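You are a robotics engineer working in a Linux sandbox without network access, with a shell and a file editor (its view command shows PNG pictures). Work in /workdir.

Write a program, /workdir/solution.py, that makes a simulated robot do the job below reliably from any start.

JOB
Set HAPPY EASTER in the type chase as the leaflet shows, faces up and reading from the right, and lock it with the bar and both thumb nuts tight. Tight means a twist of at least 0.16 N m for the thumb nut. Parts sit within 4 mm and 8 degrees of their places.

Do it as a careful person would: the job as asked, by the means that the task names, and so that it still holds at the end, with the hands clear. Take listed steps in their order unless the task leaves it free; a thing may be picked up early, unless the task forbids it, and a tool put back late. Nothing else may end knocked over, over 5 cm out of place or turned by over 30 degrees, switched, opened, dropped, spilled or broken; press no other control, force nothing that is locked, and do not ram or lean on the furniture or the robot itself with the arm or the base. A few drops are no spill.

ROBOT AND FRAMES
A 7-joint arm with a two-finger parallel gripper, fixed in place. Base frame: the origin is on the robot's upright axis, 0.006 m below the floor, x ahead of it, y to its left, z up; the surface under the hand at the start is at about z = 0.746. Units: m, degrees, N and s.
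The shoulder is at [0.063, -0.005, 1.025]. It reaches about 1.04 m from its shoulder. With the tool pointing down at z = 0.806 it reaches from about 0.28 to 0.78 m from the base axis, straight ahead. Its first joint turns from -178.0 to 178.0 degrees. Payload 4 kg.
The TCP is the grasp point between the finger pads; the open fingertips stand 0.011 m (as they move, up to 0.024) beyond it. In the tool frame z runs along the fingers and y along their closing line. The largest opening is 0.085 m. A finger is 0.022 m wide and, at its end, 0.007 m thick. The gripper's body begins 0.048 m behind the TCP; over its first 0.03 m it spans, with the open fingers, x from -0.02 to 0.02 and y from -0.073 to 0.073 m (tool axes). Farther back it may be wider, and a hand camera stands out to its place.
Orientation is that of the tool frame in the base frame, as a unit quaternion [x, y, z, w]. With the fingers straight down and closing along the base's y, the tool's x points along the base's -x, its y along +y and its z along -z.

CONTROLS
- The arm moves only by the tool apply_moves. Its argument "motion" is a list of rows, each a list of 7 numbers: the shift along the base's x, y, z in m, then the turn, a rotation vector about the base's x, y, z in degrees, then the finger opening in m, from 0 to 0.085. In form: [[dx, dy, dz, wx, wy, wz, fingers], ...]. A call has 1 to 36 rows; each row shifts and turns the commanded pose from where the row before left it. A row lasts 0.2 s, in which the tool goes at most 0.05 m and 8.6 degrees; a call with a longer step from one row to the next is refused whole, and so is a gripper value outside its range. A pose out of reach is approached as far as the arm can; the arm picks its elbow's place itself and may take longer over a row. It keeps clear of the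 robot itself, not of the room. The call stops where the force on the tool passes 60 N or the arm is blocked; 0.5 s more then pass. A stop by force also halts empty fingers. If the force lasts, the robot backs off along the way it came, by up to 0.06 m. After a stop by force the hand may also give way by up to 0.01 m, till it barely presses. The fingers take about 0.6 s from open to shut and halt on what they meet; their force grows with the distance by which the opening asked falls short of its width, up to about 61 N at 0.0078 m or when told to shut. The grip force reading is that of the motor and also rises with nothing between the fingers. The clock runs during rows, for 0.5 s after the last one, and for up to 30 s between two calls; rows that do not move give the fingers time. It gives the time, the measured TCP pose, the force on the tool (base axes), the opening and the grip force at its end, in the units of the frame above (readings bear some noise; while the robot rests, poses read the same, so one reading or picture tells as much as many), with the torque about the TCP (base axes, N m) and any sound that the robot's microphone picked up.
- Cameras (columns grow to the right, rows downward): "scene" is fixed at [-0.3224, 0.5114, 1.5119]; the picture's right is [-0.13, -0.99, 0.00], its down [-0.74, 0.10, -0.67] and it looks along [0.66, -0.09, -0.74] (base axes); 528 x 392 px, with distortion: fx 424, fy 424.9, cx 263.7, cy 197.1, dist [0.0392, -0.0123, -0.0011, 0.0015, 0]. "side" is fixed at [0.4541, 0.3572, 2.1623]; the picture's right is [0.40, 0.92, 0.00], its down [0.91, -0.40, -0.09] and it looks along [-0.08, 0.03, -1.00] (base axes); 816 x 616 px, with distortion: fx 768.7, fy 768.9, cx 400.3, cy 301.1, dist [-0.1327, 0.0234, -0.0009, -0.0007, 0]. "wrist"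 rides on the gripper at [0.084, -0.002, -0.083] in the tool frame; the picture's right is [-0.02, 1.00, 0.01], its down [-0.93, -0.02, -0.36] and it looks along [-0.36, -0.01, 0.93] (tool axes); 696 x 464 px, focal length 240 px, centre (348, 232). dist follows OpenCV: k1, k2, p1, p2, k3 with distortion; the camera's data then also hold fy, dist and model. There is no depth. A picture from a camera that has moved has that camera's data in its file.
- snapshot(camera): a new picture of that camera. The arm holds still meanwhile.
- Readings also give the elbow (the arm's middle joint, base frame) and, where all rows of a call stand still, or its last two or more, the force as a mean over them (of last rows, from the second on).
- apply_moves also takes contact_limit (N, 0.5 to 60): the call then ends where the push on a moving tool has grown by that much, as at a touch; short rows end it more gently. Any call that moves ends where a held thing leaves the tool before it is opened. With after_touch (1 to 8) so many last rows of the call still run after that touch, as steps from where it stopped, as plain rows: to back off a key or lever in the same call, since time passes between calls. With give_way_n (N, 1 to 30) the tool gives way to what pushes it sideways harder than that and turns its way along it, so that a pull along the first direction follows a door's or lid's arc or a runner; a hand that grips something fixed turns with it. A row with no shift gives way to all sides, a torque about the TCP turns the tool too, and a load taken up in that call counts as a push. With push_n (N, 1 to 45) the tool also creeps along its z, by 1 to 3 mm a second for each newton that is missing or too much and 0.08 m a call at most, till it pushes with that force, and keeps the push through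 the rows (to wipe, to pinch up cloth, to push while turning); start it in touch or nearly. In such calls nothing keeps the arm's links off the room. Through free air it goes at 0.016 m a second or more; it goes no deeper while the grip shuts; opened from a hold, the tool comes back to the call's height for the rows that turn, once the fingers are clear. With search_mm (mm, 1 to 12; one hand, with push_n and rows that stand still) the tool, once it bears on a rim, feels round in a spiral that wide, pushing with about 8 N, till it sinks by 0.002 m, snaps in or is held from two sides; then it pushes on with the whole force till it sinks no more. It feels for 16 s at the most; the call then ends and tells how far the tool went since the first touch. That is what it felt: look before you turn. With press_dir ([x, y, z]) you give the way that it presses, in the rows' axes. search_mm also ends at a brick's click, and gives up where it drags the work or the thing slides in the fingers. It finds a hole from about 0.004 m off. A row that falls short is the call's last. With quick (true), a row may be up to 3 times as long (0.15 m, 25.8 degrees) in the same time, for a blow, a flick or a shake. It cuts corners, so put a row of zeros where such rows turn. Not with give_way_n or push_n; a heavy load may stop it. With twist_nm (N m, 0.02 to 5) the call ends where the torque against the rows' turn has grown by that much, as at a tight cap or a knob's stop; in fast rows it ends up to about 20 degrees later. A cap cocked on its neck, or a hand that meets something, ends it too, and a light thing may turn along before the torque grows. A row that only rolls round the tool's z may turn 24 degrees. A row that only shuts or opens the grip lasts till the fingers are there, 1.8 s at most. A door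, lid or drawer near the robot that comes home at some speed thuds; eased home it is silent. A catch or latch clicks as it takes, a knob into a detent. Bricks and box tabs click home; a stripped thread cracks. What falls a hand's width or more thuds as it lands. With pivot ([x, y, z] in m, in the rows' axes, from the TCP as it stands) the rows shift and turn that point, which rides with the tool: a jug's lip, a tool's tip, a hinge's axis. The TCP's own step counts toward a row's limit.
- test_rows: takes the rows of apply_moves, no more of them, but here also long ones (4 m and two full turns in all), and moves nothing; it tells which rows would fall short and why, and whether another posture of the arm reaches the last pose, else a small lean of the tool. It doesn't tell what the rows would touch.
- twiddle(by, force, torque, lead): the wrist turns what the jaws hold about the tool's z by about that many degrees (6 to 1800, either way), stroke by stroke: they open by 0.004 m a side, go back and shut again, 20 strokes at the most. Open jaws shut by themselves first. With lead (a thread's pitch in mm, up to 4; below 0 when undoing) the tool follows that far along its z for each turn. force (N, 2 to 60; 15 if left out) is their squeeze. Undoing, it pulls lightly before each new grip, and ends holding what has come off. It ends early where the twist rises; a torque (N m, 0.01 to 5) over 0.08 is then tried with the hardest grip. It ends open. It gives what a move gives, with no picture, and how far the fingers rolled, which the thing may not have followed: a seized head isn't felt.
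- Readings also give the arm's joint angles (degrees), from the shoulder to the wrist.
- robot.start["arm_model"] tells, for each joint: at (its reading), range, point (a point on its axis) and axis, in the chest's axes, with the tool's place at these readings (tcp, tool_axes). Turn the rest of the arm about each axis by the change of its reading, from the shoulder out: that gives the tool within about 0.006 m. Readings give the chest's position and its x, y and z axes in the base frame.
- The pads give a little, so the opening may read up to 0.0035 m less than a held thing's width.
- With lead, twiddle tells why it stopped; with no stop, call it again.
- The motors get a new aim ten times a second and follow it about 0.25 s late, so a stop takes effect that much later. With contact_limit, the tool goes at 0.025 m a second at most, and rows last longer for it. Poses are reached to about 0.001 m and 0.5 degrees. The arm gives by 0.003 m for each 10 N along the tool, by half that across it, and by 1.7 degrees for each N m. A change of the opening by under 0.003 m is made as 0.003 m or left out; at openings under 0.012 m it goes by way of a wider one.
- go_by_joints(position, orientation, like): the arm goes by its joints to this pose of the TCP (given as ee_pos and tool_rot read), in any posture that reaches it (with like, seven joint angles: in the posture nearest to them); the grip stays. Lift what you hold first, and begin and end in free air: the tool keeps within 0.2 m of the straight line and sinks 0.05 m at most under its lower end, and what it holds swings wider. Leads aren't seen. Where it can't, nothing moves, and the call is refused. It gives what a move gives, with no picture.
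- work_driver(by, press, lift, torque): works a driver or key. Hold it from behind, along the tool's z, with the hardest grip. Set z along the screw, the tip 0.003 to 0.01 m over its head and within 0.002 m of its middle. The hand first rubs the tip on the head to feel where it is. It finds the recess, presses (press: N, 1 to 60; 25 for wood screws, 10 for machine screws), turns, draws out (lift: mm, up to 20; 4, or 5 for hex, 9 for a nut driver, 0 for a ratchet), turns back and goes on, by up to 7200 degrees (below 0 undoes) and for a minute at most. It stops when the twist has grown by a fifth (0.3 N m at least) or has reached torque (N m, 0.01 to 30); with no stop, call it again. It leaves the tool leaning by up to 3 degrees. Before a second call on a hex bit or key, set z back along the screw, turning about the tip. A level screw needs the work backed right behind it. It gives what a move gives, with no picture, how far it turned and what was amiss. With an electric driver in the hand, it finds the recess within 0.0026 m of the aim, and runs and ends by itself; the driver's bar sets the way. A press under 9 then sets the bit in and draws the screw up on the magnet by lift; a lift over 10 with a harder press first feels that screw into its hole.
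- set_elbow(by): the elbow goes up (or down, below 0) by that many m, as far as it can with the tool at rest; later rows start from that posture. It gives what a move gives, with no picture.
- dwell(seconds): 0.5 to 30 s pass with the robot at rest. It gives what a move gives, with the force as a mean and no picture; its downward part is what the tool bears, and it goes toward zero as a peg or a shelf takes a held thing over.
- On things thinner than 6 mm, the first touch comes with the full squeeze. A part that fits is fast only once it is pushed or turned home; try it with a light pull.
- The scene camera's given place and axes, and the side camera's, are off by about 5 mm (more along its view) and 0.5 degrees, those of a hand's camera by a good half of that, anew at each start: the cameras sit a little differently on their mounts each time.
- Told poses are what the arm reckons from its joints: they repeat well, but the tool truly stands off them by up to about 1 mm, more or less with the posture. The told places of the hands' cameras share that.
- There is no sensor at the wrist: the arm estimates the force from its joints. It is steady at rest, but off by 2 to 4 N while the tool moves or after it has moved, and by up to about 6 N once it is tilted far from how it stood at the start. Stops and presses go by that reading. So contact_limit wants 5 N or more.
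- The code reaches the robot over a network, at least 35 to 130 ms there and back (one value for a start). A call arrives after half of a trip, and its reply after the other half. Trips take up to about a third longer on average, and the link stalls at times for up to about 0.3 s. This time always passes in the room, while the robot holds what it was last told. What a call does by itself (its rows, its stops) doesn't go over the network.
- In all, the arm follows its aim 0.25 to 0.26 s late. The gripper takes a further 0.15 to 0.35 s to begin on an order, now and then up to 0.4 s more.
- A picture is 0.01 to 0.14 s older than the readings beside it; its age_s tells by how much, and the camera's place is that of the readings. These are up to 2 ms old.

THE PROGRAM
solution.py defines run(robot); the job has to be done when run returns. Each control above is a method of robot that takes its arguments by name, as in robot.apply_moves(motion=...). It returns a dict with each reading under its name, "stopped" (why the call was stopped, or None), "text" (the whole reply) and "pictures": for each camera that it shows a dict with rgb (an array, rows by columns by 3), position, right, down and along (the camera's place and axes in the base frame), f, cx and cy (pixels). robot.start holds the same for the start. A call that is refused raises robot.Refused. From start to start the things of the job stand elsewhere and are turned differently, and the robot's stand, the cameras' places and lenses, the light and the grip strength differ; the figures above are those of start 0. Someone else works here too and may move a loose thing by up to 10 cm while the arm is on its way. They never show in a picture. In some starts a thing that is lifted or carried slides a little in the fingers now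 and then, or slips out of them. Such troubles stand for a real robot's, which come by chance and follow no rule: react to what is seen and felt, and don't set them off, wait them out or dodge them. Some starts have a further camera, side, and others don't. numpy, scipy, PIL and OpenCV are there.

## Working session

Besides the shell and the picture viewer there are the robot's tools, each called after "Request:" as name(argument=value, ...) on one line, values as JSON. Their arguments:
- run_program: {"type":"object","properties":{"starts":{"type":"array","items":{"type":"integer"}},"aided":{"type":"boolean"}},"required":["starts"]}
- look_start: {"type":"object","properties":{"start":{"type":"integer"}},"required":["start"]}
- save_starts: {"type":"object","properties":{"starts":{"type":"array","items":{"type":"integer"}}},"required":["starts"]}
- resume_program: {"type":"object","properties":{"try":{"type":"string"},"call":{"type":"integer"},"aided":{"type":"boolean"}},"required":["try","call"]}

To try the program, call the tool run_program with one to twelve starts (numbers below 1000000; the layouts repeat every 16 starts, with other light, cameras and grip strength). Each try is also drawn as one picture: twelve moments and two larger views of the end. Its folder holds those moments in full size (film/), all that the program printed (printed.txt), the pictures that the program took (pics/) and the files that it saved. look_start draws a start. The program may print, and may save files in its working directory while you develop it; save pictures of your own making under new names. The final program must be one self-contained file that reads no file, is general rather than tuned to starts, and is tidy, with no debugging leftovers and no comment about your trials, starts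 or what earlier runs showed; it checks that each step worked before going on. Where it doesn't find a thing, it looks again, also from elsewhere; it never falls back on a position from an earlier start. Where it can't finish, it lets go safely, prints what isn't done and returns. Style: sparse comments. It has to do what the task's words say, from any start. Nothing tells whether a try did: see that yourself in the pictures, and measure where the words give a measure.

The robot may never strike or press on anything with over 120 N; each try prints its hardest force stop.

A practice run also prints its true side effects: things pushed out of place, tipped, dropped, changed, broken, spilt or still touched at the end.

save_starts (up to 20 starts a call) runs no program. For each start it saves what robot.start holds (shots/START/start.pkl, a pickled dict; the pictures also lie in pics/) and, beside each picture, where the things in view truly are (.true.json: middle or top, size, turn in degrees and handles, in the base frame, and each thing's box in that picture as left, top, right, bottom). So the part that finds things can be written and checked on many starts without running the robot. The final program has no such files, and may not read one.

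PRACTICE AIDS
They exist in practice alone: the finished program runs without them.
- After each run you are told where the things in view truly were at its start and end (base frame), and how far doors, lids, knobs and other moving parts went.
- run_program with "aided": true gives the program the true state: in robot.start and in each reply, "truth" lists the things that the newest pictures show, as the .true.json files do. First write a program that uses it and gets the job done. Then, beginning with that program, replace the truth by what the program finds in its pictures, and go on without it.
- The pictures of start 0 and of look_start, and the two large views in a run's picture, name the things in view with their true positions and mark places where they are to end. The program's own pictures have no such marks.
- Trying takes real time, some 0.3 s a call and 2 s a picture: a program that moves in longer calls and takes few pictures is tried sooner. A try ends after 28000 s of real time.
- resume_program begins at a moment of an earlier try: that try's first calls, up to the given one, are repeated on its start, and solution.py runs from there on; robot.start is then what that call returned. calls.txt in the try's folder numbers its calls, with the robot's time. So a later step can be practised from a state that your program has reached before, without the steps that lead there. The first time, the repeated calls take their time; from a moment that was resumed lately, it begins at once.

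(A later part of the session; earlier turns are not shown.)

```bash
cd /workdir && cat src/80_look.py src/85_plan.py
```

```text
# ---------------------------------------------------------------- looking

SIGHT_LINES = np.array([Z] + [apply(turn(Z, side) @ turn(Y, slant), Z) for slant in (18, 36, 52) for side in range(0, 360, 40)])
SLANTS = angle_between(SIGHT_LINES, Z)
NEEDED = collections.Counter(["bar", *(kind for _, row in ROWS for kind in row), "nut", "nut"])
CLEAR = 0.038  # over the table: above any part that lies on a board
SURE, LIKELY = 0.74, 0.58


class Scout:
    """Moves the hand's camera about and keeps track of where things are.

    Loose parts have their poses in the base frame, seated ones in the chase's and the held one in the tool's.
    """

    def __init__(self, arm, azimuth):
        self.arm, self.azimuth = arm, azimuth
        self.terrain = self.chase = self.held = None
        self.loose, self.seated, self.views, self.doubts = [], [], [], []

    def in_hand(self):
        return [self.held.at(self.arm.pose @ self.held.pose)] if self.held else []

    def parts(self):
        return self.loose + [part.at(self.chase.pose @ part.pose) for part in self.seated]

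    def missing(self):
        return NEEDED - collections.Counter(part.kind for part in self.parts() + self.in_hand())

    def surplus(self):
        """Loose parts of kinds that turn up too often, so that one of them is misread."""
        extra = collections.Counter(part.kind for part in self.parts()) - (NEEDED | collections.Counter(list(FACES)))
        return [part for part in self.loose if extra[part.kind]]

    def unread(self):
        return [part for part in self.surplus() if part.kind == "block" or part.kind in FACES and part.tilt > 5]

    def airspace(self):
        heights = self.terrain.heights([self.chase, *self.parts()])
        return np.maximum(cv2.dilate(heights, disc(3)) + 4 * MM, self.terrain.table + CLEAR)

    def hand_and_load(self):
        extra = apply(self.held.pose, surface(self.held.box, 6 * MM)) if self.held else hand_points(self.arm.opening)[::3]
        return np.vstack([hand_points(self.arm.width), extra])

    def above(self, pose, least=0.0):
        """A hand pose raised till the hand and its load are clear of the parts."""
        return raised(pose, max(self.terrain.table + CLEAR + 2 * MM - apply(pose, self.hand_and_load())[:, 2].min(), least))

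    def travel(self, pose):
        self.arm.go(route(self.arm.stance, to_stance(pose), self.airspace(), self.hand_and_load()), rest=2)

    def overview(self, offset=0):
        """Pictures from two arcs high over the table."""
        arm, views = self.arm, []
        sweep = np.linspace(self.azimuth - 60 - offset, min(self.azimuth + 60 + offset, LEFTMOST), 11)
        arm.opening = OPEN
        if self.chase:
            self.travel(from_stance((self.azimuth, 0.4, ROOT[2] + 0.12, 0, 3, 0)))
        else:
            arm.glide(raised(arm.aim, ROOT[2] + 0.11 - arm.stance[2]), 0.04)
        arm.square_up((self.azimuth, 0.4, ROOT[2] + 0.12, 0, 3, 0))
        for stance in ([(a, 0.35, ROOT[2] + 0.12, 0, 3, 0) for a in sweep]
                       + [(a, 0.5, ROOT[2] + 0.085, 0, 19, 0) for a in sweep[::-1]]):
            arm.sweep(stance)
            views.append(arm.look())
        return views

    def look_at(self, target, line_cost, reach=0.14, width=0.03, twists=around(150, 30), leans=(0, 18, 34)):
        """A picture of a point from the handiest place; line_cost rates each of the SIGHT_LINES."""
        arm = self.arm
        twist, lean, line, far = lattice(twists, leans, np.arange(len(SIGHT_LINES)), (1, 1.25, 1.6, 2.1, 2.8)).T
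        sight = SIGHT_LINES[np.int32(line)]
        poses = from_stance(vector(bearing(target - ROOT), 0, 0, twist, lean, 0))
        poses[:, :3, 3] = target + sight * (reach * far)[:, None] - poses[:, :3, :3] @ origin(arm.mount)
        room = cv2.distanceTransform(np.pad(arm.sample.free, 1), cv2.DIST_L2, 3)
        room = pick(room, arm.sample.project(apply(inverse(poses @ arm.mount), target), np.eye(4)))
        cost = line_cost[np.int32(line)] + effort(arm.stance, to_stance(poses)) + 35 * far + abs(lean) / 10
        fit = reachable(poses) & (room > arm.sample.f * width / (reach * far)) & np.isfinite(cost)
        if not self.held:
            arm.opening = OPEN
        heights, points = cv2.dilate(self.airspace(), disc(4)) + 2 * MM, self.hand_and_load()
        for i in sorted(np.flatnonzero(fit), key=cost.__getitem__):
            beam = target + np.outer(np.linspace(0.04, reach * far[i], 20), sight[i])
            if (clearance(heights, poses[i:i + 1], points)[0] > 0
                    and np.all(beam[:, 2] > self.terrain.table + pick(self.terrain.rise, cell_of(beam)) - 0.02)):
                self.travel(poses[i])
                self.views.append(arm.look())
                return self.views[-1]
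        raise Mishap("there is no place to look from")

    def look_around(self, point):
        """Pictures of a point's surroundings from several sides."""
        self.views = []
        for side in turn(Z, bearing(point - ROOT) + np.arange(0, 360, 72))[:, :3, 0]:
            with contextlib.suppress(Mishap):
                self.look_at(point, angle_between(SIGHT_LINES, Z + side / 3), 0.24, 0.09)
        if not self.views:
            raise Mishap("there is no place to look from")
        return list(self.views)

    def survey(self):
        for offset in (0, 25, 12):
            views = self.overview(offset)
            self.terrain = Terrain(*measure_clutter(views))
            self.chase = find_chase(views, self.terrain.table)
            if self.chase and self.calibrate(views):
                self.take_stock(views, self.chase.centre, 0.8)
                self.terrain.map_ground(mosaic(views, self.terrain.table + 5 * MM), self.chase, self.loose)
                return
        raise Mishap("the chase was not found")

    def calibrate(self, views):
        """Find how the camera truly sits on the hand, from pictures of the chase with the hand turned every way."""
        def place(state, view):
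            return nudged(chase.pose, state) @ scaled(chase.scale + state[6] / 100), view.told @ nudged(np.eye(4), state[7:])

        chase, self.views = self.chase, []
        for twist, leans in ((0, (0, 15)), (75, (-28, -15)), (150, (0,)), (150, (25, 15)), (0, (-25, -15)),
                             (-75, (0,)), (-150, (-30, -15)), (-150, (0,))):
            with contextlib.suppress(Mishap):
                self.look_at(origin(chase.pose), abs(SLANTS - 25) / 3, 0.17, 0.045, twist + around(15, 15), leans)
        sightings = [(chase.shape, view, view.free, place) for view in self.views + views_on(chase.centre, views, 12)]
        state, share, _ = fit_edges(sightings, [4, 4, 8, 0.05, 0.05, 1, 2, 3, 3, 5, 0.3, 0.3, 0.3], (14, 10, 8, 6, 4, 3, 2, 2, 1.5))
        if share < 0.6:
            return False
        self.arm.correction = nudged(np.eye(4), state[7:])
        self.chase = Part("chase", nudged(chase.pose, state), float(np.mean(chase.scale)) + state[6] / 100).levelled()
        self.terrain.table = origin(self.chase.pose)[2] - PLATE * MM
        for view in self.views + views:
            view.correct(self.arm.correction)
        return True

    def see_chase(self, view, others=()):
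        """Follow the chase; returns whether the picture shows it."""
        seen = found_again(self.chase, [view], [3, 3, 0.3, 0, 0, 1], [*self.parts(), *self.in_hand(), *others])
        if seen:
            self.chase = seen.at(raised(seen.pose, 0.3 * (self.terrain.table + PLATE * MM - origin(seen.pose)[2])))
        return seen is not None

    def find_chase_again(self):
        views = self.look_around(self.chase.centre)
        found = find_chase(views, self.terrain.table)
        if not found:
            raise Mishap("the chase is out of sight")
        pose = raised(found.pose, origin(self.chase.pose)[2] - origin(found.pose)[2])
        self.chase = self.chase.at(pose).fitted(views, [3, 3, 0.3, 0, 0, 1])

    def examine(self, middle, thorough=True):
        """Look closely at a place, and add the part that lies there to the loose ones."""
        part = self.identify(middle, thorough)
        if part is None or any(np.linalg.norm(part.centre - other.centre) < 12 * MM for other in self.parts()):
            return False
        if part.kind == "S" and part.tilt < 5:
            views = [self.look_at(part.centre, 3 * SLANTS, 0.1, 0.02, side * np.arange(20, 160, 20), (-20, 0, 18, 34))
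                     for side in (1, -1)]
            if np.mean([turned_round(part.fitted([view], [1, 1, 0, 0, 0, 1]), view) for view in views]) > 0.5:
                part = part.turned(180)
        self.loose.append(part)
        self.terrain.account_for(part)
        return True

    def identify(self, middle, thorough):
        found = []
        for matches in self.matches(middle, thorough):
            found = best_of([*found, *(part for part in matches if self.terrain.bears(part))])
            if found and found[0].share > SURE:
                break
        return found[0] if found and found[0].share > (LIKELY if thorough else SURE) else None

    def matches(self, middle, thorough):
        """What may lie at a place, in batches that take ever more looking."""
        views = [view for view in views_on(middle, self.views, 3) if np.linalg.norm(view.eye - middle) < 0.19]
        if all(angle_between(view.eye - middle, Z) > 28 for view in views):
            views.append(self.look_at(middle, SLANTS / 2, 0.125))
        if all(angle_between(view.eye - middle, views[-1].eye - middle) < 20 for view in views):
            views.append(self.look_at(middle, 2 * np.maximum(33 - angle_between(SIGHT_LINES, views[-1].eye - middle), 0)))
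        known = (views, self.chase.scale, self.parts())
        yield read_block(middle, [Z], *known)
        yield [read_nut(middle, *known), *read_block(middle, SIGHT_LINES[1:], *known)]
        body = read_plain_block(middle, *known)
        if body.share < LIKELY and not thorough:
            return
        middle = body.centre if body.share > LIKELY else middle
        sides = [sign * body.pose[:3, axis] for axis in (0, 1) for sign in (1, -1)]
        for side in sorted(sides, key=lambda side: -dot(side, views[-1].eye - middle)):
            if not facing(views, middle, side * 0.8):
                with contextlib.suppress(Mishap):
                    slant = angle_between(SIGHT_LINES, side)
                    views.append(self.look_at(middle, np.where(slant < 56, slant, np.inf), leans=(-20, 0, 18, 34)))
            yield read_block(middle, [side, unit(side + Z / 2)], *known)
        body = read_plain_block(middle, *known, tilts=around(45, 15))
        sides = sorted(np.vstack([body.pose[:3, :3].T, -body.pose[:3, :3].T]), key=lambda side: -side[2])
        yield [read_nut(middle, *known), *read_block(body.centre, sides, *known)]
        unseen = [side for side in sides if not facing(views, body.centre, side)]
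        yield [body.facing_along(sides[-1] if len(unseen) == 1 else sides[0])]

    def take_stock(self, views, centre, reach):
        """Examine what stands out in some pictures round a point, and fainter marks while parts are missing."""
        terrain = self.terrain
        if self.missing()["bar"] and (bar := find_bar(views, terrain.table, self.chase.scale)):
            self.loose.append(bar)
            terrain.account_for(bar)
        strength = small_things(views, terrain.table + np.array([0.021, 0.029]))
        strength *= np.clip(2.3 * (1 - range_from(centre) / reach), 0, 1) * (1 - 0.5 * footprints([self.chase], 3))
        strength[(cv2.medianBlur(np.uint8(terrain.rise > 0), 31) > 0) | (range_from(ROOT) > 0.93)] = 0
        cells = peaks(strength, 6, 0.7)
        cells = cells[~pick(footprints(self.parts(), 3), cells)]
        clear = min(np.sum(pick(strength, cells) > 1.8), self.missing().total() + 2)
        spots = point_of(cells[:clear + 6], terrain.table + 0.015)
        spots[:clear] = spots[np.argsort(bearing(spots[:clear] - ROOT))]
        for i, spot in enumerate(spots):
            wanted = i < clear or self.missing().total() > len(self.unread())
            if wanted and not pick(footprints(self.parts(), 3), cell_of(spot)):
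                with contextlib.suppress(Mishap):
                    self.examine(spot, i < clear)

    def search(self, views, centre, reach):
        """Forget the loose parts that are no longer where they were, and take stock again."""
        for part in [part for part in self.loose if np.linalg.norm(part.centre - centre) < reach]:
            near = views_on(part.centre, views, 4)
            others = [other for other in self.parts() if other is not part]
            if near and part.fitted(near, [1, 1, 1, 1, 1, 2], (3, 2, 1.5), others).share < 0.45:
                self.loose.remove(part)
        self.take_stock(views, centre, reach)

    def find(self, kind):
        """The loose parts of a kind, or else the blocks that could not be read; the nearest to the chase first."""
        while self.doubts:
            point = np.r_[self.doubts.pop()[:2], self.terrain.table + 0.015]
            self.search(self.look_around(point), point, 0.22)
        for again in (False, True):
            if again:
                views, surplus = self.overview(), self.surplus()
                self.views, self.loose = [], [part for part in self.loose if part not in surplus]
                self.search(views, self.chase.centre, 0.9)
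            found = [part for part in self.loose if part.kind == kind] or self.unread() * (kind in FACES)
            if found:
                return sorted(found, key=lambda part: np.linalg.norm(part.centre - self.chase.centre))
        raise Mishap("it was not found")


# ---------------------------------------------------------------- choosing grips: hand poses in a part's frame

Grip = collections.namedtuple("Grip", "cost pose width room")
SQUEEZE = 9 * MM


def fingertips_at(frames, width):
    return frames @ DOWN @ shift(0, 0, -fingertip(width))


def lean(poses):
    return angle_between(poses[..., :3, 2], -Z)


def all_grips(part):
    """Ways to hold a part, in groups that share a width, rated by how much of the pads bears on it and where."""
    body, sides = part.box.copy(), [*turn(Z, range(0, 360, 90)), *turn(X, (90, -90))]
    if part.kind == "nut":
        body[0, 2], sides = NUT_NECK * MM * part.scale, turn(Z, bearing(part.pose[2]) + np.arange(0, 360, 45))
    pad = lattice(around(10, 2), [0], np.arange(1, 24, 2)) * MM
    angle, u, v = lattice(np.arange(-180, 180, 7.5), around(0.75, 0.25), around(0.8, 0.2)).T
    for side in sides:
        size = np.ptp(body, axis=0) if part.kind == "nut" else abs(np.ptp(body, axis=0) @ side[:3, :3])
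        if size[1] > 0.06:
            continue
        tips = shift(u * size[0] / 2, 0, v * size[2] / 2) @ turn(Y, angle)
        poses = fingertips_at(shift(body.mean(0)) @ side @ tips, size[1])
        near = lean(part.pose @ poses) < 64
        points = apply(tips[near], pad)
        bears = np.all(abs(points) < size / [7 if part.kind == "nut" else 2, 2, 2], 2)
        area = bears.sum(1) + 0.01
        off_centre = np.linalg.norm(np.sum(points * bears[..., None], 1), axis=1) / area
        costs = 8 * np.log(100 / area) + 0.3 * off_centre / MM
        yield [Grip(cost, pose, size[1], 0) for cost, pose in zip(costs[area > 9], poses[near][area > 9])]


def usable(poses, heights, opening):
    fit = reachable(poses) & reachable(raised(poses, 0.035))
    fit[fit] = clearance(heights, poses[fit], hand_points(opening)) > 1.5 * MM
    return fit


def grips_at(pose, grips, heights, stance=None):
    """Those of some equally wide grips that have room at a part's pose, the handiest first."""
    if not grips:
        return []
    hands = pose @ np.array([grip.pose for grip in grips])
    costs = lean(hands) / 5 + 40 * abs(hands[:, 2, 1]) + 150 * np.maximum(posture(hands)[0] - 0.68, 0)
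    if stance is not None:
        costs += 0.2 * effort(stance, to_stance(hands))
    narrow, wide = (usable(hands, heights, grips[0].width + room) for room in (7 * MM, 14 * MM))
    found = [grip._replace(cost=grip.cost + costs[i] + 5 * (not wide[i]), room=(14 if wide[i] else 7) * MM)
             for i, grip in enumerate(grips) if narrow[i]]
    return sorted(found, key=lambda grip: grip.cost)


def block_grips(block):
    """From front and back, above the bar, with the pads clear of the neighbour on the right."""
    return [Grip(abs(tilt) * 2 + back, fingertips_at(
        shift(block.size[0] / 2 - PAD - (1.5 + back + abs(tilt) / 8) * MM, 0, (BAR_TOP * block.scale + 2.5 + abs(tilt) / 10) * MM)
        @ turn(Y, tilt) @ turn(Z, side), block.size[1]), block.size[1], 0) for tilt, back, side in lattice((0, 8, -8), (0, 3), (0, 180))]


def stroke_for(nut, heights):
    """The grip on a seated nut from which the hand can turn it farthest clockwise, and how far that is."""
    options = []
    for tilt in (0, 6, -6, 12, -12):
        yaws = bearing(nut.centre - ROOT) - bearing(nut.pose[:3, 0]) - around(156, 12)
        grips = fingertips_at(shift(0, 0, (NUT_NECK * nut.scale + 0.5) * MM) @ turn(Z, yaws) @ turn(Y, tilt), nut.size[1])
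        runs = ndimage.find_objects(ndimage.label(usable(nut.pose @ grips, heights, nut.size[1] + SQUEEZE))[0])
        options += [(12 * (run.stop - run.start - 1), abs(tilt), grips[run.start]) for run, in runs]
    sweep, _, pose = max(options or [(0, 0, None)], key=lambda option: option[0] / (3 + option[1]))
    if sweep < 36:
        raise Mishap("there is no room to turn the nut")
    return Grip(0, pose, nut.size[1], 0), sweep


def seating_grips(part, heights):
    """Grips with which a part can be put where it is."""
    if part.kind == "nut":
        return [stroke_for(part, heights)[0]]
    if part.kind in FACES:
        return grips_at(part.pose, block_grips(part), heights)
    across = [grip for grips in all_grips(part) for grip in grips if abs(grip.pose[1, 1]) > 0.9]
    return grips_at(part.pose, across, heights)[:400]


def same_ways(kind):
    """The turns that leave a part looking the same."""
    return range(0, 360, 15) if kind == "nut" else (0, 180) if kind in ("bar", "H", "daisy") else (0,)


def plan_rest(part, grips, onward, heights, places, rooms):
    """One of some grips and a hand pose that sets the part on the mat, as far upright as one move gets it."""
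    tipping = fingertips_at(shift(part.box.mean(0)) @ turn(Z, np.repeat(range(0, 360, 90), 2)) @ turn(Y, [32, -32] * 4), 0.024)
    spots = (shift(places)[:, None] @ turn(Z, range(0, 360, 20))).reshape(-1, 4, 4)
    crowding = np.repeat(0.3 / rooms + 20 * abs(np.linalg.norm(places[:, :2] - ROOT[:2], axis=1) - 0.5), 18)

    @functools.lru_cache(None)
    def resting(*up):
        rest = turning(np.array(up), Z) @ shift(-part.box.mean(0))
        rest = raised(rest, -apply(rest, part.rim())[:, 2].min())
        later = np.array([grip.pose for grip in onward[:4]]) if up[2] > 0.5 and onward else tipping
        stuck = ~usable((spots[:, None] @ rest @ later).reshape(-1, 4, 4), heights, 0.04).reshape(len(spots), -1).any(1)
        return rest, crowding + 25 * stuck + 45 * (1 - up[2])

    options = []
    for grip, quarter, short in itertools.product(grips, range(0, 360, 90), (0, 9, -9, 18, -18)):
        axis = grip.pose[:3, 1] * [1, 1, 0] if part.kind == "nut" else np.round(grip.pose[:3, 1])
        rest, costs = resting(*np.round(apply(turn(unit(axis), quarter), X if axis[2] else Z), 4))
        release = rest @ about(part.box.mean(0), turn(axis, short))
        release = raised(release, 0.5 * MM - apply(release, part.rim())[:, 2].min()) @ grip.pose
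        if lean(release) < 64 and apply(release, hand_points(0.032))[:, 2].min() > 1.5 * MM:
            options.append((costs + grip.cost + lean(release) / 5 + abs(short) / 2 + 1e4 * ~reachable(spots @ release), grip, release))
    costs = np.reshape([option[0] for option in options], (-1, len(spots)))
    for option, spot in zip(*np.unravel_index(np.argsort(costs, axis=None)[:4000], costs.shape)):
        _, grip, release = options[option]
        hand = spots[spot:spot + 1] @ release
        load = apply(inverse(grip.pose), surface(part.box, 6 * MM))
        if usable(hand, heights, grip.width + 14 * MM)[0] and clearance(heights, hand, load)[0] > -6 * MM:
            return grip, hand[0]
    raise Mishap("there is no way to take it and set it down")
```

```bash
cd /workdir && cat src/88_nut.py src/90_job.py; cat dev/tail_job.py dev/tail_log.py
```

```text
# ---------------------------------------------------------------- the nuts

PITCH = 1 * MM
TIGHT = 0.26  # N m: well over what is asked, as single readings are rough


class Tightening:
    """Runs a held nut down its stud, stroke by stroke, pressing on it so that the chase stays put."""

    def __init__(self, job, seat):
        self.job, self.arm, self.seat = job, job.arm, seat
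        self.grip, self.sweep = stroke_for(self.nut(), job.surroundings())
        self.left, self.total, self.dragged, self.depth = self.sweep, 0, 0, 3 * MM
        self.height = self.look()

    def nut(self):
        return self.seat.at(self.job.chase.pose @ self.seat.pose)

    def about_stud(self, angles):
        return about(origin(self.nut().pose), turn(Z, -angles))

    def look(self):
        """Follow the chase, which may turn along; returns how high the nut stands over the bar."""
        view, chase = self.arm.look(), self.job.chase
        offsets = lattice(around(1, 1), around(1, 1), [0]) * MM
        guesses = [Part("forme", pose, chase.scale).slid([view], offsets) for pose in self.about_stud(np.arange(40)) @ chase.pose]
        seen = best_of(guess.fitted([view], [1, 1, 0, 0, 0, 0.7], (4, 3, 2, 1.5), [self.nut()])
                       for guess in [guesses[0], *best_of(guesses, 2)])[0]
        if seen.share > 0.45:
            self.dragged += wrap(bearing(chase.pose[:3, 0]) - bearing(seen.pose[:3, 0]))
            self.job.chase = chase.at(seen.pose)
        nut = self.nut().slid([view], np.outer(np.arange(-1, 12, 0.5) * MM, Z)).fitted([view], [0.1, 0.1, 2, 0, 0, 0], (3, 2, 1.5))
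        return origin(nut.pose)[2] - origin(self.nut().pose)[2]

    def press(self, depth):
        self.arm.follow([raised(self.arm.aim, -depth)])

    def regrip(self):
        arm = self.arm
        arm.fingers(self.grip.width + SQUEEZE)
        hand = raised(self.nut().pose, max(self.height, 0)) @ self.grip.pose
        back = to_stance(hand)[3] - arm.stance[3]
        arm.go(self.about_stud(np.linspace(back, 0, 2 + int(abs(back) / 8))) @ hand)
        self.height, self.left = self.look(), self.sweep
        arm.fingers(self.grip.width - SQUEEZE)
        if not arm.grips():
            raise Mishap("the fingers lost it")
        self.press(self.depth)

    def screw(self, angle, step, **options):
        """Turn clockwise by up to an angle, following the thread; returns whether the hand was stopped."""
        if self.total > 11 * 360:
            raise Mishap("it does not get tight")
        if self.left < step:
            self.regrip()
        arm, angles = self.arm, np.arange(step, min(angle, self.left) + 0.01, step)
        start = arm.stance[3]
        stopped = arm.follow(raised(self.about_stud(angles) @ arm.aim, -PITCH * angles / 360), rest=1, **options)
        done = max(start - arm.stance[3], step) if stopped else angles[-1]
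        self.left, self.total, self.height = self.left - done, self.total + done, self.height - PITCH * done / 360
        if stopped:
            self.press(self.depth)
        return bool(stopped)

    def is_tight(self, idle):
        """Turn on in small steps while the nut resists, till it resists enough or takes even the hard-pressed chase along."""
        twists = []
        while len(twists) < 6 or np.mean(twists[-6:]) > 0.07 or self.dragged > 1.5:
            for _ in range(2):
                self.screw(2, 2)
                twists.append(self.arm.twist - idle)
            self.look()
            if sum(twists[-8:]) > 8 * TIGHT or sum(twists[-30:]) > 30 * 0.2:
                return True
            if self.dragged > 3:
                if self.depth > 7 * MM:
                    return True
                self.press(3 * MM)
                self.depth, self.dragged = self.depth + 3 * MM, 0
            self.dragged *= 0.8
        return False

    def run(self):
        idle = [0.0, 0.0]
        self.press(self.depth)
        while True:
            free = (self.height - 1.1 * MM) / PITCH * 360
            stopped = self.screw(free, 6, twist_nm=0.35) if free > 24 else self.screw(24, 4, twist_nm=0.28)
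            self.look()
            if self.dragged > 2 or self.height < 2 * MM and (stopped or self.arm.twist - np.median(idle) > 0.17):
                if self.is_tight(np.clip(np.median(idle), -0.02, 0.06)):
                    break
            else:
                idle.append(self.arm.twist)
                self.dragged = 0
        if self.look() > 2 * MM:
            raise Mishap("it jams on the stud")


# ---------------------------------------------------------------- the job

def seats(scale):
    """Every part in its place in the chase's frame, in the leaflet's order."""
    places = [("bar", 0, 0, 0)]
    for side, row in ROWS:
        lefts = WALL_X - np.cumsum([WIDTHS[kind] for kind in row])
        places += [(kind, left + WIDTHS[kind] / 2, side * ROW_Y, 0) for kind, left in zip(row, lefts)]
    places += [("nut", side * STUD_X, 0, BAR_TOP) for side in (1, -1)]
    return [Part(kind, shift(np.array(place) * MM * scale), scale) for kind, *place in places]


class Compositor(Scout):
    """Takes the parts one by one and puts them into the chase."""

    def do_job(self):
        self.survey()
        places = seats(self.chase.scale)
        for stage in (places[:-2], places):
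            for _ in range(3):
                for seat in stage:
                    if seat not in self.seated:
                        self.install(seat)
                self.inspect()
                if all(seat in self.seated for seat in stage):
                    break
            else:
                raise Mishap("not all parts stay in their places")

    def install(self, seat):
        failures, chance = [], np.random.default_rng(0)
        for _ in range(14):
            try:
                self.recover()
                parts = self.find(seat.kind)
                if self.advance(seat, parts[len(failures) // 2 % len(parts)], lambda grip: grip.cost + chance.normal(0, 2 * len(failures))):
                    return
            except Mishap as trouble:
                failures.append(str(trouble))
                if failures.count(failures[-1]) > 4:
                    break
        raise Mishap(f"{seat.kind}: {failures[-1] if failures else 'it could not be brought into a good grip'}")

    def advance(self, seat, part, rating):
        """Seat a part, or else move it to where it can be taken better. Returns whether it is seated."""
        onward = seating_grips(seat.at(self.chase.pose @ seat.pose), self.surroundings(part)) if part.kind == seat.kind else []
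        heights = self.terrain.heights([self.chase, *(other for other in self.parts() if other is not part)])
        direct = [(grip, way) for way in same_ways(part.kind) if part.tilt < (15 if part.kind == "bar" else 5)
                  for grip in grips_at(part.turned(way).pose, onward, heights, self.arm.stance)]
        if direct:
            grip, way = min(direct, key=lambda option: rating(option[0]))
            part.pose = part.turned(way).pose
            self.take(part, grip)
            self.put_in(seat)
            return True
        by_direction = {}
        for grip in sorted((grip for grips in all_grips(part) for grip in grips_at(part.pose, grips, heights, self.arm.stance)), key=rating):
            by_direction.setdefault(grip.pose[:3, :3].tobytes(), []).append(grip._replace(cost=rating(grip)))
        grips = [grip for group in by_direction.values() for grip in group[:13:4]]
        grip, hand = plan_rest(part, grips, onward, heights, *self.terrain.free_places([self.chase, *self.parts()]))
        self.take(part, grip)
        self.set_down(hand)
        return False

    def surroundings(self, but=None):
        return self.terrain.heights([self.chase, *(part for part in self.loose if part is not but)])

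    def recover(self):
        """Get the hand empty and into free air."""
        self.lift()
        if self.held:
            self.see_held(self.arm.look())
            grip = Grip(0, inverse(self.held.pose), self.arm.width, 0)
            things = [self.chase, *self.parts()]
            self.set_down(plan_rest(self.held, [grip], [], self.terrain.heights(things), *self.terrain.free_places(things))[1])

    def lift(self, least=0.0):
        pose = self.above(self.arm.aim, least)
        if distance(pose, self.arm.aim) > 2 * MM:
            self.arm.glide(pose, 0.012, rest=2)

    def take(self, part, grip):
        arm = self.arm
        arm.opening = grip.width + grip.room
        self.travel(self.above(part.pose @ grip.pose, 0.024))
        self.loose.remove(part)
        self.views, self.doubts = [], [part.centre]
        slack = 0.1 if swing(part.pose, part.levelled().pose) < 0.1 else 1
        seen = found_again(part, [arm.look()], [1.5, 1.5, 0.3, slack, slack, 1.5], self.parts())
        if seen is None or distance(seen.pose, part.pose) > 4 * MM:
            raise Mishap("it is not where it was")
        hand = seen.pose @ grip.pose
        if arm.feel(raised(self.above(hand, 0.024), -4 * MM), hand) and distance(arm.pose, hand) > 2.5 * MM:
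            raise Mishap("the fingers met something")
        arm.fingers(grip.width - SQUEEZE)
        if abs(arm.width - grip.width) > 3.5 * MM:
            arm.fingers(grip.width + grip.room)
            raise Mishap("the fingers did not close on it")
        self.held, self.doubts = part.at(inverse(grip.pose)), []
        self.lift(0.016)
        self.check_hold(arm.look())

    def check_grip(self):
        if not self.arm.grips():
            self.held, self.doubts = None, [origin(self.arm.pose)]
            raise Mishap("it slipped out of the fingers")

    def see_held(self, view):
        """Measure how the part sits in the fingers; returns whether that is as before."""
        self.check_grip()
        part = self.in_hand()[0]
        seen = seen_in_hand(part, view)
        self.held = seen.at(inverse(self.arm.pose) @ seen.pose)
        return seen.share > 0.3 and distance(seen.pose, part.pose) < 1.8 * MM and swing(seen.pose, part.pose) < 4

    def check_hold(self, view):
        if not self.see_held(view):
            raise Mishap("it slid in the fingers")

    def release(self, room):
        part = self.in_hand()[0]
        self.held, self.views, self.doubts = None, [], [part.centre]
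        self.arm.fingers(self.arm.width + room)
        self.lift(0.024)
        return part

    def set_down(self, hand):
        self.travel(self.above(hand))
        self.check_hold(self.arm.look())
        lowest = apply(hand @ self.held.pose, self.held.rim())[:, 2].min()
        hand = raised(hand, self.terrain.table + 0.5 * MM - lowest)
        if self.arm.feel(hand) and distance(self.arm.pose, hand) > 5 * MM:
            self.check_grip()
            self.terrain.mat[footprints(self.in_hand(), 15)] = 0
            raise Mishap("the place on the mat is not free")
        part = self.release(14 * MM)
        if part.kind != "bar" and self.examine(part.centre):
            self.doubts = []

    def put_in(self, seat):
        arm, scale = self.arm, self.chase.scale
        room = (origin(seat.pose)[0] - seat.size[0] / 2 + WALL_X * MM * scale) * (seat.kind in FACES)
        entry = shift(-min(room / 2, 3 * MM), 0, 0.7 * MM) @ seat.pose
        for _ in range(4):
            self.travel(self.above(self.chase.pose @ entry @ inverse(self.held.pose)))
            view = arm.look()
            if not self.see_chase(view):
                self.find_chase_again()
                continue
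            self.check_hold(view)
            hand = self.chase.pose @ entry @ inverse(self.held.pose)
            if distance(self.above(hand), arm.pose) < 2.5 * MM and swing(hand, arm.pose) < 2:
                break
        else:
            raise Mishap("it could not be lined up with its place")
        self.lower(hand, (7.2 if seat.kind == "nut" else 4) * MM * scale)
        if seat.kind == "nut":
            try:
                Tightening(self, seat).run()
            finally:
                self.release(SQUEEZE)
        else:
            if room > 5 * MM:
                arm.feel(shift(3.6 * MM * self.chase.pose[:3, 0]) @ arm.aim)
            self.release(8 * MM)
        view = arm.look()
        self.see_chase(view, [seat.at(self.chase.pose @ seat.pose)])
        if not self.in_place(seat, [view]) and not self.in_place(seat, self.views_of_chase()):
            raise Mishap("it does not sit in its place")
        self.seated, self.doubts = [*self.seated, seat], []

    def lower(self, hand, slack):
        """Bring the held part down, and feel for the opening if it lands on a rim."""
        arm = self.arm
        for _ in range(3):
            height = origin(arm.pose)[2] - origin(hand)[2]
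            touched = arm.feel(raised(hand, max(height - 3 * MM, 0)), hand)
            self.check_grip()
            if not touched or origin(arm.pose)[2] - origin(hand)[2] < slack:
                return
            arm.follow([arm.aim], rest=2, push_n=6, search_mm=3, press_dir=[0, 0, -1])
            arm.aim = arm.pose
            hand = raised(arm.pose, origin(hand)[2] - origin(arm.pose)[2])
        raise Mishap("it does not go down into its place")

    def in_place(self, seat, views):
        part = seat.at(self.chase.pose @ seat.pose)
        others = [other.at(self.chase.pose @ other.pose) for other in self.seated if other is not seat]
        views = views_on(part.centre, views, 3) or views
        near = part.slid(views, lattice(around(3, 0.5), around(1, 0.5), [0]) * MM @ part.pose[:3, :3].T)
        seen = found_again(near, views, [1, 1, 0.5, 2, 2, 2], others)
        return (seen is not None and distance(seen.pose, part.pose) < 2.8 * MM and swing(seen.pose, part.pose) < 5.5
                and abs(seen.outline() - part.outline())[:, 2].max() < 2.5 * MM)

    def views_of_chase(self):
        self.find_chase_again()
        return list(self.views)

    def inspect(self):
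        views = self.views_of_chase()
        for seat in [seat for seat in self.seated if seat.kind != "bar" and not self.in_place(seat, views)]:
            self.seated.remove(seat)
            self.doubts = [self.chase.centre]


def run(robot):
    scene = robot.start["pictures"]["scene"]
    eye, along = np.array(scene["position"]), np.array(scene["along"])
    job = Compositor(Arm(robot), float(bearing(eye + along * (0.75 - eye[2]) / along[2] - ROOT)))
    try:
        job.do_job()
        print("HAPPY EASTER is set and both nuts are tight.")
    except (Mishap, robot.Refused) as trouble:
        for _ in range(3 if job.chase else 0):
            with contextlib.suppress(Mishap, robot.Refused):
                job.recover()
        left = NEEDED - collections.Counter(seat.kind for seat in job.seated)
        print(f"Stopped: {trouble}. Not in place: {', '.join(left.elements())}.")

def _fmt(x):
    if isinstance(x, Part): return "%s%s s%.2f" % (x.kind, show(x.pose), x.share)
    if isinstance(x, Grip): return "grip(c%.0f w%.0f r%.0f lean%.0f)" % (x.cost, x.width / MM, x.room / MM, lean(x.pose))
    if isinstance(x, np.ndarray): return str(np.int32(to_stance(x) * [1, 1000, 1000, 1, 1, 1])) if x.shape == (4, 4) else str(np.round(x / MM).astype(int)) if x.size == 3 else "."
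    if isinstance(x, (float, np.floating)): return "%.4g" % x
    if isinstance(x, tuple): return "(" + ", ".join(map(_fmt, x)) + ")"
    return str(x) if isinstance(x, (str, int, bool, np.bool_, type(None))) else "."
def _trace(owner, name, after=None, before=False):
    f = globals()[name] if owner is None else getattr(owner, name)
    def g(*a, **k):
        args = " ".join(s for s in map(_fmt, a) if s != ".")
        if before: log(name, args, "t=%.0f" % [c[2]["time_s"] for c in _CALLS if "time_s" in c[2]][-1])
        try: r = f(*a, **k)
        except Mishap as e:
            if not getattr(e, "told", 0): log("!!", name, args, e); e.told = 1
            raise
        if not before: log(" ", name, args, "->", _fmt(r), after(r, *a) if after else "")
        return r
    if owner is None: globals()[name] = g
    else: setattr(owner, name, g)
def _fa(part, views, spread, others, axes=np.eye(4), f=found_again):
    r = f(part, views, spread, others, axes)
    s = r or part.fitted(views, spread, (6, 4, 3, 2, 1.5), others, axes)
    L = [round(face_likeness(s, v), 2) for v in facing(views, s.centre, s.pose[:3, 2])[:1]] if s.kind in FACES else []
    log("    fit", part.kind, "ok" if r else "NO", "s%.2f" % s.share, *L, np.round(gap(inverse(axes) @ part.pose, inverse(axes) @ s.pose), 1))
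    if _LOG: _FITS.append((len(_CALLS) - 1, [(p.kind, p.pose, p.scale) for p in [part, *others]], [v.call for v in views], spread, axes))
    return r
found_again, _FITS = _fa, []
def _look(self, f=Arm.look):
    v = f(self); v.call = len(_CALLS) - 1; return v
Arm.look = _look
for _n in ("install", "take", "set_down", "put_in", "inspect", "search", "overview", "find_chase_again"): _trace(Compositor, _n, before=True)
for _n in ("identify", "in_place"): _trace(Compositor, _n)
_trace(Compositor, "advance")
_trace(Compositor, "recover", lambda r, s: np.int32([c[2]["joint angles"] for c in _CALLS if "joint angles" in c[2]][-1]))
_trace(Compositor, "lower", lambda r, s, h, k: (origin(s.arm.pose) - origin(h)) / MM)
_TW = []
def _screw(self, angle, step, f=Tightening.screw, **k):
    t = self.total; r = f(self, angle, step, **k)
    _TW.append("%d" % (self.arm.twist * 100) if step == 2 else "%d%s:%d(h%.1f)" % (self.total - t, "S" * r, self.arm.twist * 100, self.height / MM))
    if abs(self.dragged) > 1: _TW.append("D%.1f" % self.dragged)
    return r
def _trun(self, f=Tightening.run):
    try: f(self)
    finally: log("  NUT total", int(self.total), "sweep", self.sweep, "depth", self.depth / MM, " ".join(_TW)); _TW.clear()
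Tightening.screw, Tightening.run = _screw, _trun
def _sih(part, view, f=seen_in_hand):
    s = f(part, view)
    log("    held", part.kind, "s%.2f" % s.share, np.round(gap(inverse(view.hand) @ part.pose, inverse(view.hand) @ s.pose), 1), "w%.1f" % (view.opening / MM))
    if _LOG: _FITS.append((len(_CALLS) - 1, [(part.kind, part.pose, part.scale)], [view.call], [1, 0.4, 0.4, 0.2, 2, 0.6], view.hand))
    return s
seen_in_hand = _sih
_trace(Compositor, "calibrate", lambda r, s, v: (gap(np.eye(4), s.arm.correction), _fmt(s.chase), s.chase.scale))
_trace(Compositor, "take_stock", lambda r, s, *a: (dict(s.missing()), [p.kind for p in s.loose if p.kind not in NEEDED]))
_STATES = []
def _saving(name):
    f = getattr(Compositor, name)
    def g(j, *a, **k):
        import zlib
        pl = lambda p: p and (p.kind, p.pose, p.scale)
        if _LOG: _STATES.append((len(_CALLS) - 1, zlib.compress(_pickle.dumps(dict(terrain=vars(j.terrain), chase=pl(j.chase), held=pl(j.held), loose=[*map(pl, j.loose)],
            seated=[*map(pl, j.seated)], azimuth=j.azimuth, arm={k: v for k, v in vars(j.arm).items() if k not in ("robot", "sample")})), 1)))
        return f(j, *a, **k)
    setattr(Compositor, name, g)
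for _n in ("advance", "take_stock", "inspect", "put_in", "set_down"): _saving(_n)
def _quiet(name):
    f = getattr(Compositor, name)
    def g(*a, **k):
        try: return f(*a, **k)
        except Mishap as e:
            if not getattr(e, "told", 0): log("!!", name, _fmt(a[1]), e); e.told = 1
            raise
    setattr(Compositor, name, g)
_quiet("look_at")
def _init(self, *a, f=Compositor.__init__):
    global _JOB
    _JOB = self; f(self, *a)
Compositor.__init__ = _init
def _body(robot, f=run):
    try: f(robot)
    finally:
        if _LOG: _pickle.dump((_FITS, _JOB.arm.correction), open("fits.pkl", "wb")); _pickle.dump(_STATES, open("states.pkl", "wb"))
run = _recorded(_body)


# ================= dev only: recording
import pickle as _pickle, time as _time, traceback as _tb
np.set_printoptions(precision=2, suppress=True, linewidth=200)
_LOG = open("log.txt", "w", buffering=1) if "_REPLAY" not in globals() else None
_CALLS = []
def log(*a):
    print(f"[{len(_CALLS) - 1}]", *[round(float(x), 3) if isinstance(x, (float, np.floating)) else x for x in a], file=_LOG)
def show(T):
    return "(%.1f %.1f %.1f yaw %.1f tilt %.1f)" % (*origin(T) / MM, bearing(T[:3, 0]), angle_between(T[:3, 2], Z))
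class _Recorder:
    def __init__(self, robot):
        self._r, self.start, self.Refused = robot, robot.start, robot.Refused
        self._keep("start", {}, robot.start)
    def _keep(self, name, kw, reply):
        r = dict(reply)
        r["pictures"] = {c: {k: v for k, v in p.items() if k != "rgb"} for c, p in (r.get("pictures") or {}).items()}
        _CALLS.append((name, kw, r))
        if r.get("stopped") or name not in ("apply_moves", "snapshot", "start") or any(w in r["text"] for w in ("sound", "heard", "reach", "short")):
            log("  ", name, [k for k in kw if k not in ("motion", "position", "like", "orientation")], str(r.get("stopped")).split(";")[0].replace("the force on the tool changed by as much as was asked", "touch").replace("stopped in ", "")[:150], r.get("force"), r.get("sound", ""))
    def __getattr__(self, name):
        def call(**kw):
            reply = getattr(self._r, name)(**kw)
            self._keep(name, kw, reply)
            return reply
        return call
def _recorded(body):
    def run(robot):
        t0 = _time.time()
        try:
            body(_Recorder(robot))
        except Exception:
            log(_tb.format_exc()); print("CRASH", _tb.format_exc()[-300:])
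        finally:
            log("real", _time.time() - t0, "cpu", _time.process_time())
            if _LOG: _pickle.dump(_CALLS, open("calls.pkl", "wb"))
    return run
```

```bash
cd /workdir && cat dev/replay.py dev/util.py dev/sum.sh dev/f.sh dev/judge.py dev/ed.py; df -h /workdir | tail -1; ls runs | tail -30
```

```text
"""state(run, call): the job as it stood when that call was about to be made (run's own solution replayed), rebuilt on current sources"""
from dev.util import *
import dev.util as U, io, contextlib as cl
class Stop(BaseException): pass
def _plain(p): return p and (p.kind,p.pose,p.scale)
def replay(run,calls):
    C,pic=record(run); G={'_REPLAY':1,'__name__':'sol'}; n=[0]
    class R:
        Refused=type('Refused',(Exception,),{})
        start=dict(C[0][2])
        def __getattr__(self,name):
            def call(**kw):
                n[0]+=1; i=n[0]
                if i in calls:
                    j=G['_JOB']; a=j.arm
                    pickle.dump(dict(terrain=vars(j.terrain),chase=_plain(j.chase),held=_plain(j.held),loose=[*map(_plain,j.loose)],seated=[*map(_plain,j.seated)],azimuth=j.azimuth,
                        arm={k:v for k,v in vars(a).items() if k not in('robot','sample')}),open(f'/tmp/state_{run}_{i}.pkl','wb'))
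                    if i==max(calls): raise Stop
                assert C[i][0]==name,(i,name)
                r=dict(C[i][2])
                if i in pic.files: r['pictures']={'wrist':pic(i)}
                return r
            return call
    exec(compile(open(f'/workdir/runs/{run}/solution.py').read(),'sol','exec'),G)
    out=io.StringIO()
    with cl.suppress(Stop),cl.redirect_stdout(out): G['run'](R())
    if n[0]<max(calls): print(out.getvalue()[-800:])
def state(run,call,also=()):
    f=f'/tmp/state_{run}_{call}.pkl'
    if not os.path.exists(f): replay(run,[call,*also])
    return rebuilt(run,pickle.load(open(f,'rb')))
def rebuilt(run,s):
    C,pic=record(run)
    arm=Arm.__new__(Arm); vars(arm).update(s['arm']); arm.sample=view_at(C,pic,1)
    j=Compositor(arm,s['azimuth']); j.terrain=Terrain.__new__(Terrain); vars(j.terrain).update(s['terrain'])
    j.chase,j.held=Part(*s['chase']),s['held'] and Part(*s['held']); j.loose,j.seated=[Part(*p) for p in s['loose']],[Part(*p) for p in s['seated']]
    return j
def saved(run,call):
    """the last state saved by the dev tail at or before a call"""
    import zlib
    S=pickle.load(open(f'/workdir/runs/{run}/states.pkl','rb')); c,s=[x for x in S if x[0]<=call][-1]
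    return rebuilt(run,pickle.loads(zlib.decompress(s)))
def hm(j,H,c,r=70):
    u,v=np.int32(cell_of(c)); im=cv2.applyColorMap(np.uint8(np.clip(np.sqrt(np.maximum(H-j.terrain.table,0)/.3),0,1)*255),cv2.COLORMAP_TURBO)[...,::-1]
    return cv2.resize(im[v-r:v+r,u-r:u+r][::-1],(380,380),interpolation=cv2.INTER_NEAREST)
def cm(V,z,c,r=70):
    u,v=np.int32(cell_of(c)); return cv2.resize(np.uint8(mosaic(V,z))[v-r:v+r,u-r:u+r][::-1],(380,380))
import os
os.environ['OMP_NUM_THREADS']=os.environ['OPENBLAS_NUM_THREADS']='1'
import sys,glob,os,time,json,pickle; sys.path.insert(0,'/workdir')
for _f in sorted(glob.glob('/workdir/src/*.py')): exec(compile(open(_f).read(),_f,'exec'))
import geo
from geo import grid,zoom,loadpic,truth,start
np.set_printoptions(precision=4,suppress=True,linewidth=170)
def mount_of(s):
    st=start(s); H=shift(st['ee_pos']); H[:3,:3]=Rotation.from_quat(st['tool_rot']).as_matrix()
    return inverse(H)@View(st['pictures']['wrist']).told
def views_of(run,s):
    M=mount_of(s); out=[]
    for f in sorted(glob.glob(f'/workdir/runs/{run}_start{s}/pics/*wrist.png'))[1:]:
        p=loadpic(f); out.append(View(p,View(p).told@inverse(M)))
    return out
def true_pose(t):
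    return shift(*t['centre'][:2],t['foot_top_z'][0])@turn(Z,t['yaw'])
def draw(view,items,k=1,im=None):
    im=cv2.resize(view.rgb,None,fx=k,fy=k,interpolation=cv2.INTER_CUBIC) if im is None else im
    for shape,pose in items:
        P,_,_,dark=visible_edges(shape,apply(np.linalg.inv(pose),view.eye))
        for q,d in zip(view.project(apply(pose,P)),dark):
            if abs(q).max()<2000: cv2.circle(im,tuple(np.int32(((q+.5)*k-.5)*16)),12,(0,255,255) if d else (255,0,255),-1,cv2.LINE_AA,4)
    return im
def record(run):
    """calls of a run, and pic(i) -> picture dict of call i"""
    d=run if '/' in run else '/workdir/runs/'+run
    C=pickle.load(open(d+'/calls.pkl','rb'))
    F=sorted(glob.glob(d+'/pics/*wrist.png'),key=lambda f:int(os.path.basename(f).split('_')[0]))
    files=dict(zip([i for i,c in enumerate(C) if 'wrist' in c[2]['pictures']],F))
    def pic(i): return dict(C[i][2]['pictures']['wrist'],rgb=cv2.imread(files[i])[:,:,::-1].copy())
    pic.files=files
    return C,pic
def kind_of(n): return n.split()[1].upper() if "letter" in n else n.split()[0] if "ornament" in n else n.split()[1]
SURVEYS={7:'013',18:'014',21:'014',24:'014',25:'015',26:'015',28:'015',31:'015',16:'016',27:'016'}
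def hand_of(c):
    H=shift(c['ee_pos']); H[:3,:3]=Rotation.from_quat(c['tool_rot']).as_matrix(); return H
def survey(s,corrected=True):
    """overview views, calibration views, close views, (table, rise)"""
    r=f'{SURVEYS[s]}_start{s}'; C,pic=record(r)
    V=[view_at(C,pic,i) for i in sorted(pic.files)[2:]]
    f=f'/workdir/runs/{r}/clutter.pkl'
    if not os.path.exists(f): pickle.dump(measure_clutter(V[:22]),open(f,'wb'))
    if corrected:
        l=[l for l in open(f'/workdir/runs/{r}/log.txt') if ' cal ' in l][0]
        K=nudged(np.eye(4),np.array(l.split('[')[2].split(']')[0].split(),float))
        for v in V: v.correct(K)
    return V[:22],V[22:30],V[30:],pickle.load(open(f,'rb'))
def plan_view(im,s,k=.62):
    ch=[t for t in truth(s) if 'chase' in t['name']][0]
    M=cv2.getRotationMatrix2D((550,550),bearing(np.array(ch['centre'])-ROOT)-90,1)
    return cv2.resize(cv2.warpAffine(im,M,(GRID,GRID))[::-1][40:500,130:970],None,fx=k,fy=k,interpolation=cv2.INTER_AREA)
def view_at(C,pic,i,K=np.eye(4)):
    c=[c[2] for c in C[:i+1] if 'ee_pos' in c[2]][-1]
    return View(pic(i),hand_of(c),c['width'],K)
def overview_of(run):
    C,pic=record(run); V=[view_at(C,pic,i) for i in sorted(pic.files)[2:24]]
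    f=f'/workdir/runs/{run}/clutter.pkl'
    if not os.path.exists(f): pickle.dump(measure_clutter(V),open(f,'wb'))
    return V,*pickle.load(open(f,'rb'))
def correction_of(run): return pickle.load(open(f'/workdir/runs/{run}/fits.pkl','rb'))[1]
def crop(view,point,parts=(),r=.035,size=250):
    u,v=view.project(point); h=view.f*r/np.linalg.norm(point-view.eye)*1.15; k=size/2/h
    im=cv2.warpAffine(view.rgb,np.array([[k,0,size/2-k*u],[0,k,size/2-k*v]]),(size,size),flags=cv2.INTER_CUBIC)
    for p in parts:
        pose=p.pose@scaled(p.scale); P,_,_,dark=visible_edges(p.shape,apply(inverse(pose),view.eye))
        for q,d in zip((view.project(apply(pose,P))-[u,v])*k+size/2,dark):
            if abs(q).max()<2000: cv2.circle(im,tuple(np.int32(q*16)),12,(0,255,255) if d else (255,0,255),-1,cv2.LINE_AA,4)
    return im
def views_in(run,a,b):
    C,pic=record(run); K=correction_of(run); out=[]
    for i in sorted(pic.files):
        if a<=i<=b: out.append(view_at(C,pic,i,K)); out[-1].call=i
    return out
#!/bin/bash
# summary of the logs of a run number
for d in /workdir/runs/$1_start${2:-*}; do echo "== $(basename $d) $(tail -1 $d/log.txt) takes $(grep -c '\] take ' $d/log.txt)"
grep -E '!!| NO |apply_moves|in_place.*False|identify.*None|NUT|Trace|Error|\] search|take_stock.*\(\{.[a-zA-Z]' $d/log.txt | grep -v -E 'twist_nm' | sed -E 's/ yaw 0.0 tilt 0.0\) s0.00/)/; s/apply_moves //; s/  +/ /g' | awk '{print substr($0,1,/NUT/?330:150)}' | head -${3:-25}; done
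f () 
{ 
    awk -F'[][]' -v a=$2 -v b=$3 '$2>=a && $2<=b' runs/$1/log.txt | grep -v -E 'recover  ->|advance|fit chase' | sed -E 's/ yaw 0.0 tilt 0.0\) s0.00/)/; s/  +/ /g' | cut -c1-140
}
"""python3 -m dev.judge NNN... : the chase as the last pictures show it"""
from dev.fit import *
ims=[]
for d in sorted(d for n in sys.argv[1:] for d in glob.glob(f'/workdir/runs/{n}_start*')):
    run=os.path.basename(d); F=list(fits_of(run))
    ch=[f for f in F if f[1][0].kind=='chase'][-1][1][0]
    V=views_in(run,F[-1][0]-12,F[-1][0])
    ch=Part('forme',ch.pose,ch.scale).fitted(V,[3,3,0,0,0,3],(8,6,4,3,2))
    v=max(V,key=lambda v:v.sees(apply(ch.pose,surface(ch.box,.01))).mean()-angle_between(v.eye-ch.centre,Z)/200-np.linalg.norm(v.eye-ch.centre))
    im=v.rectified(v.rgb,raised(ch.pose,.021),390,.00063*ch.scale,cv2.INTER_CUBIC)[::-1][110:280]
    im=np.uint8(np.clip(255*(im/255)**.75,0,255)); cv2.putText(im,run.split('start')[1],(3,14),0,.5,(255,255,0)); ims.append(im)
grid(ims,min(4,len(ims)),'v/a.jpg')
def sub(path,*pairs):
    p='/workdir/'+(path if '/' in path else 'src/'+[f for f in __import__('os').listdir('/workdir/src') if f.startswith(path)][0]); s=open(p).read()
    for a,b in zip(pairs[::2],pairs[1::2]):
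        assert s.count(a)==1,(s.count(a),a[:80]); s=s.replace(a,b)
    open(p,'w').write(s)
def redef(path,name,text):
    """replace a function or method by name"""
    import re
    p='/workdir/src/'+[f for f in __import__('os').listdir('/workdir/src') if f.startswith(path)][0]; L=open(p).read().split('\n')
    i=[i for i,l in enumerate(L) if re.match(r'\s*def %s\('%name,l) and len(l)-len(l.lstrip())<=4]; assert len(i)==1,(name,i); i=i[0]
    ind=len(L[i])-len(L[i].lstrip()); j=i+1
    while j<len(L) and (not L[j].strip() or len(L[j])-len(L[j].lstrip())>ind): j+=1
    while not L[j-1].strip(): j-=1
    if not text:
        while j<len(L)-1 and not L[j].strip(): j+=1
    L[i:j]=text.strip('\n').split('\n') if text else []
    open(p,'w').write('\n'.join(L))
/dev/vda        252G  3.4G   78G   5% /
009_start2
010_start2
011_start2
012_start2
013_start7
014_start16
014_start17
014_start18
014_start19
014_start20
014_start21
014_start22
014_start24
015_start25
015_start26
015_start27
015_start28
015_start29
015_start30
015_start31
016_start16
016_start27
017_start18
017_start21
018_start18
018_start21
019_start103
019_start104
019_start105
019_start96
```

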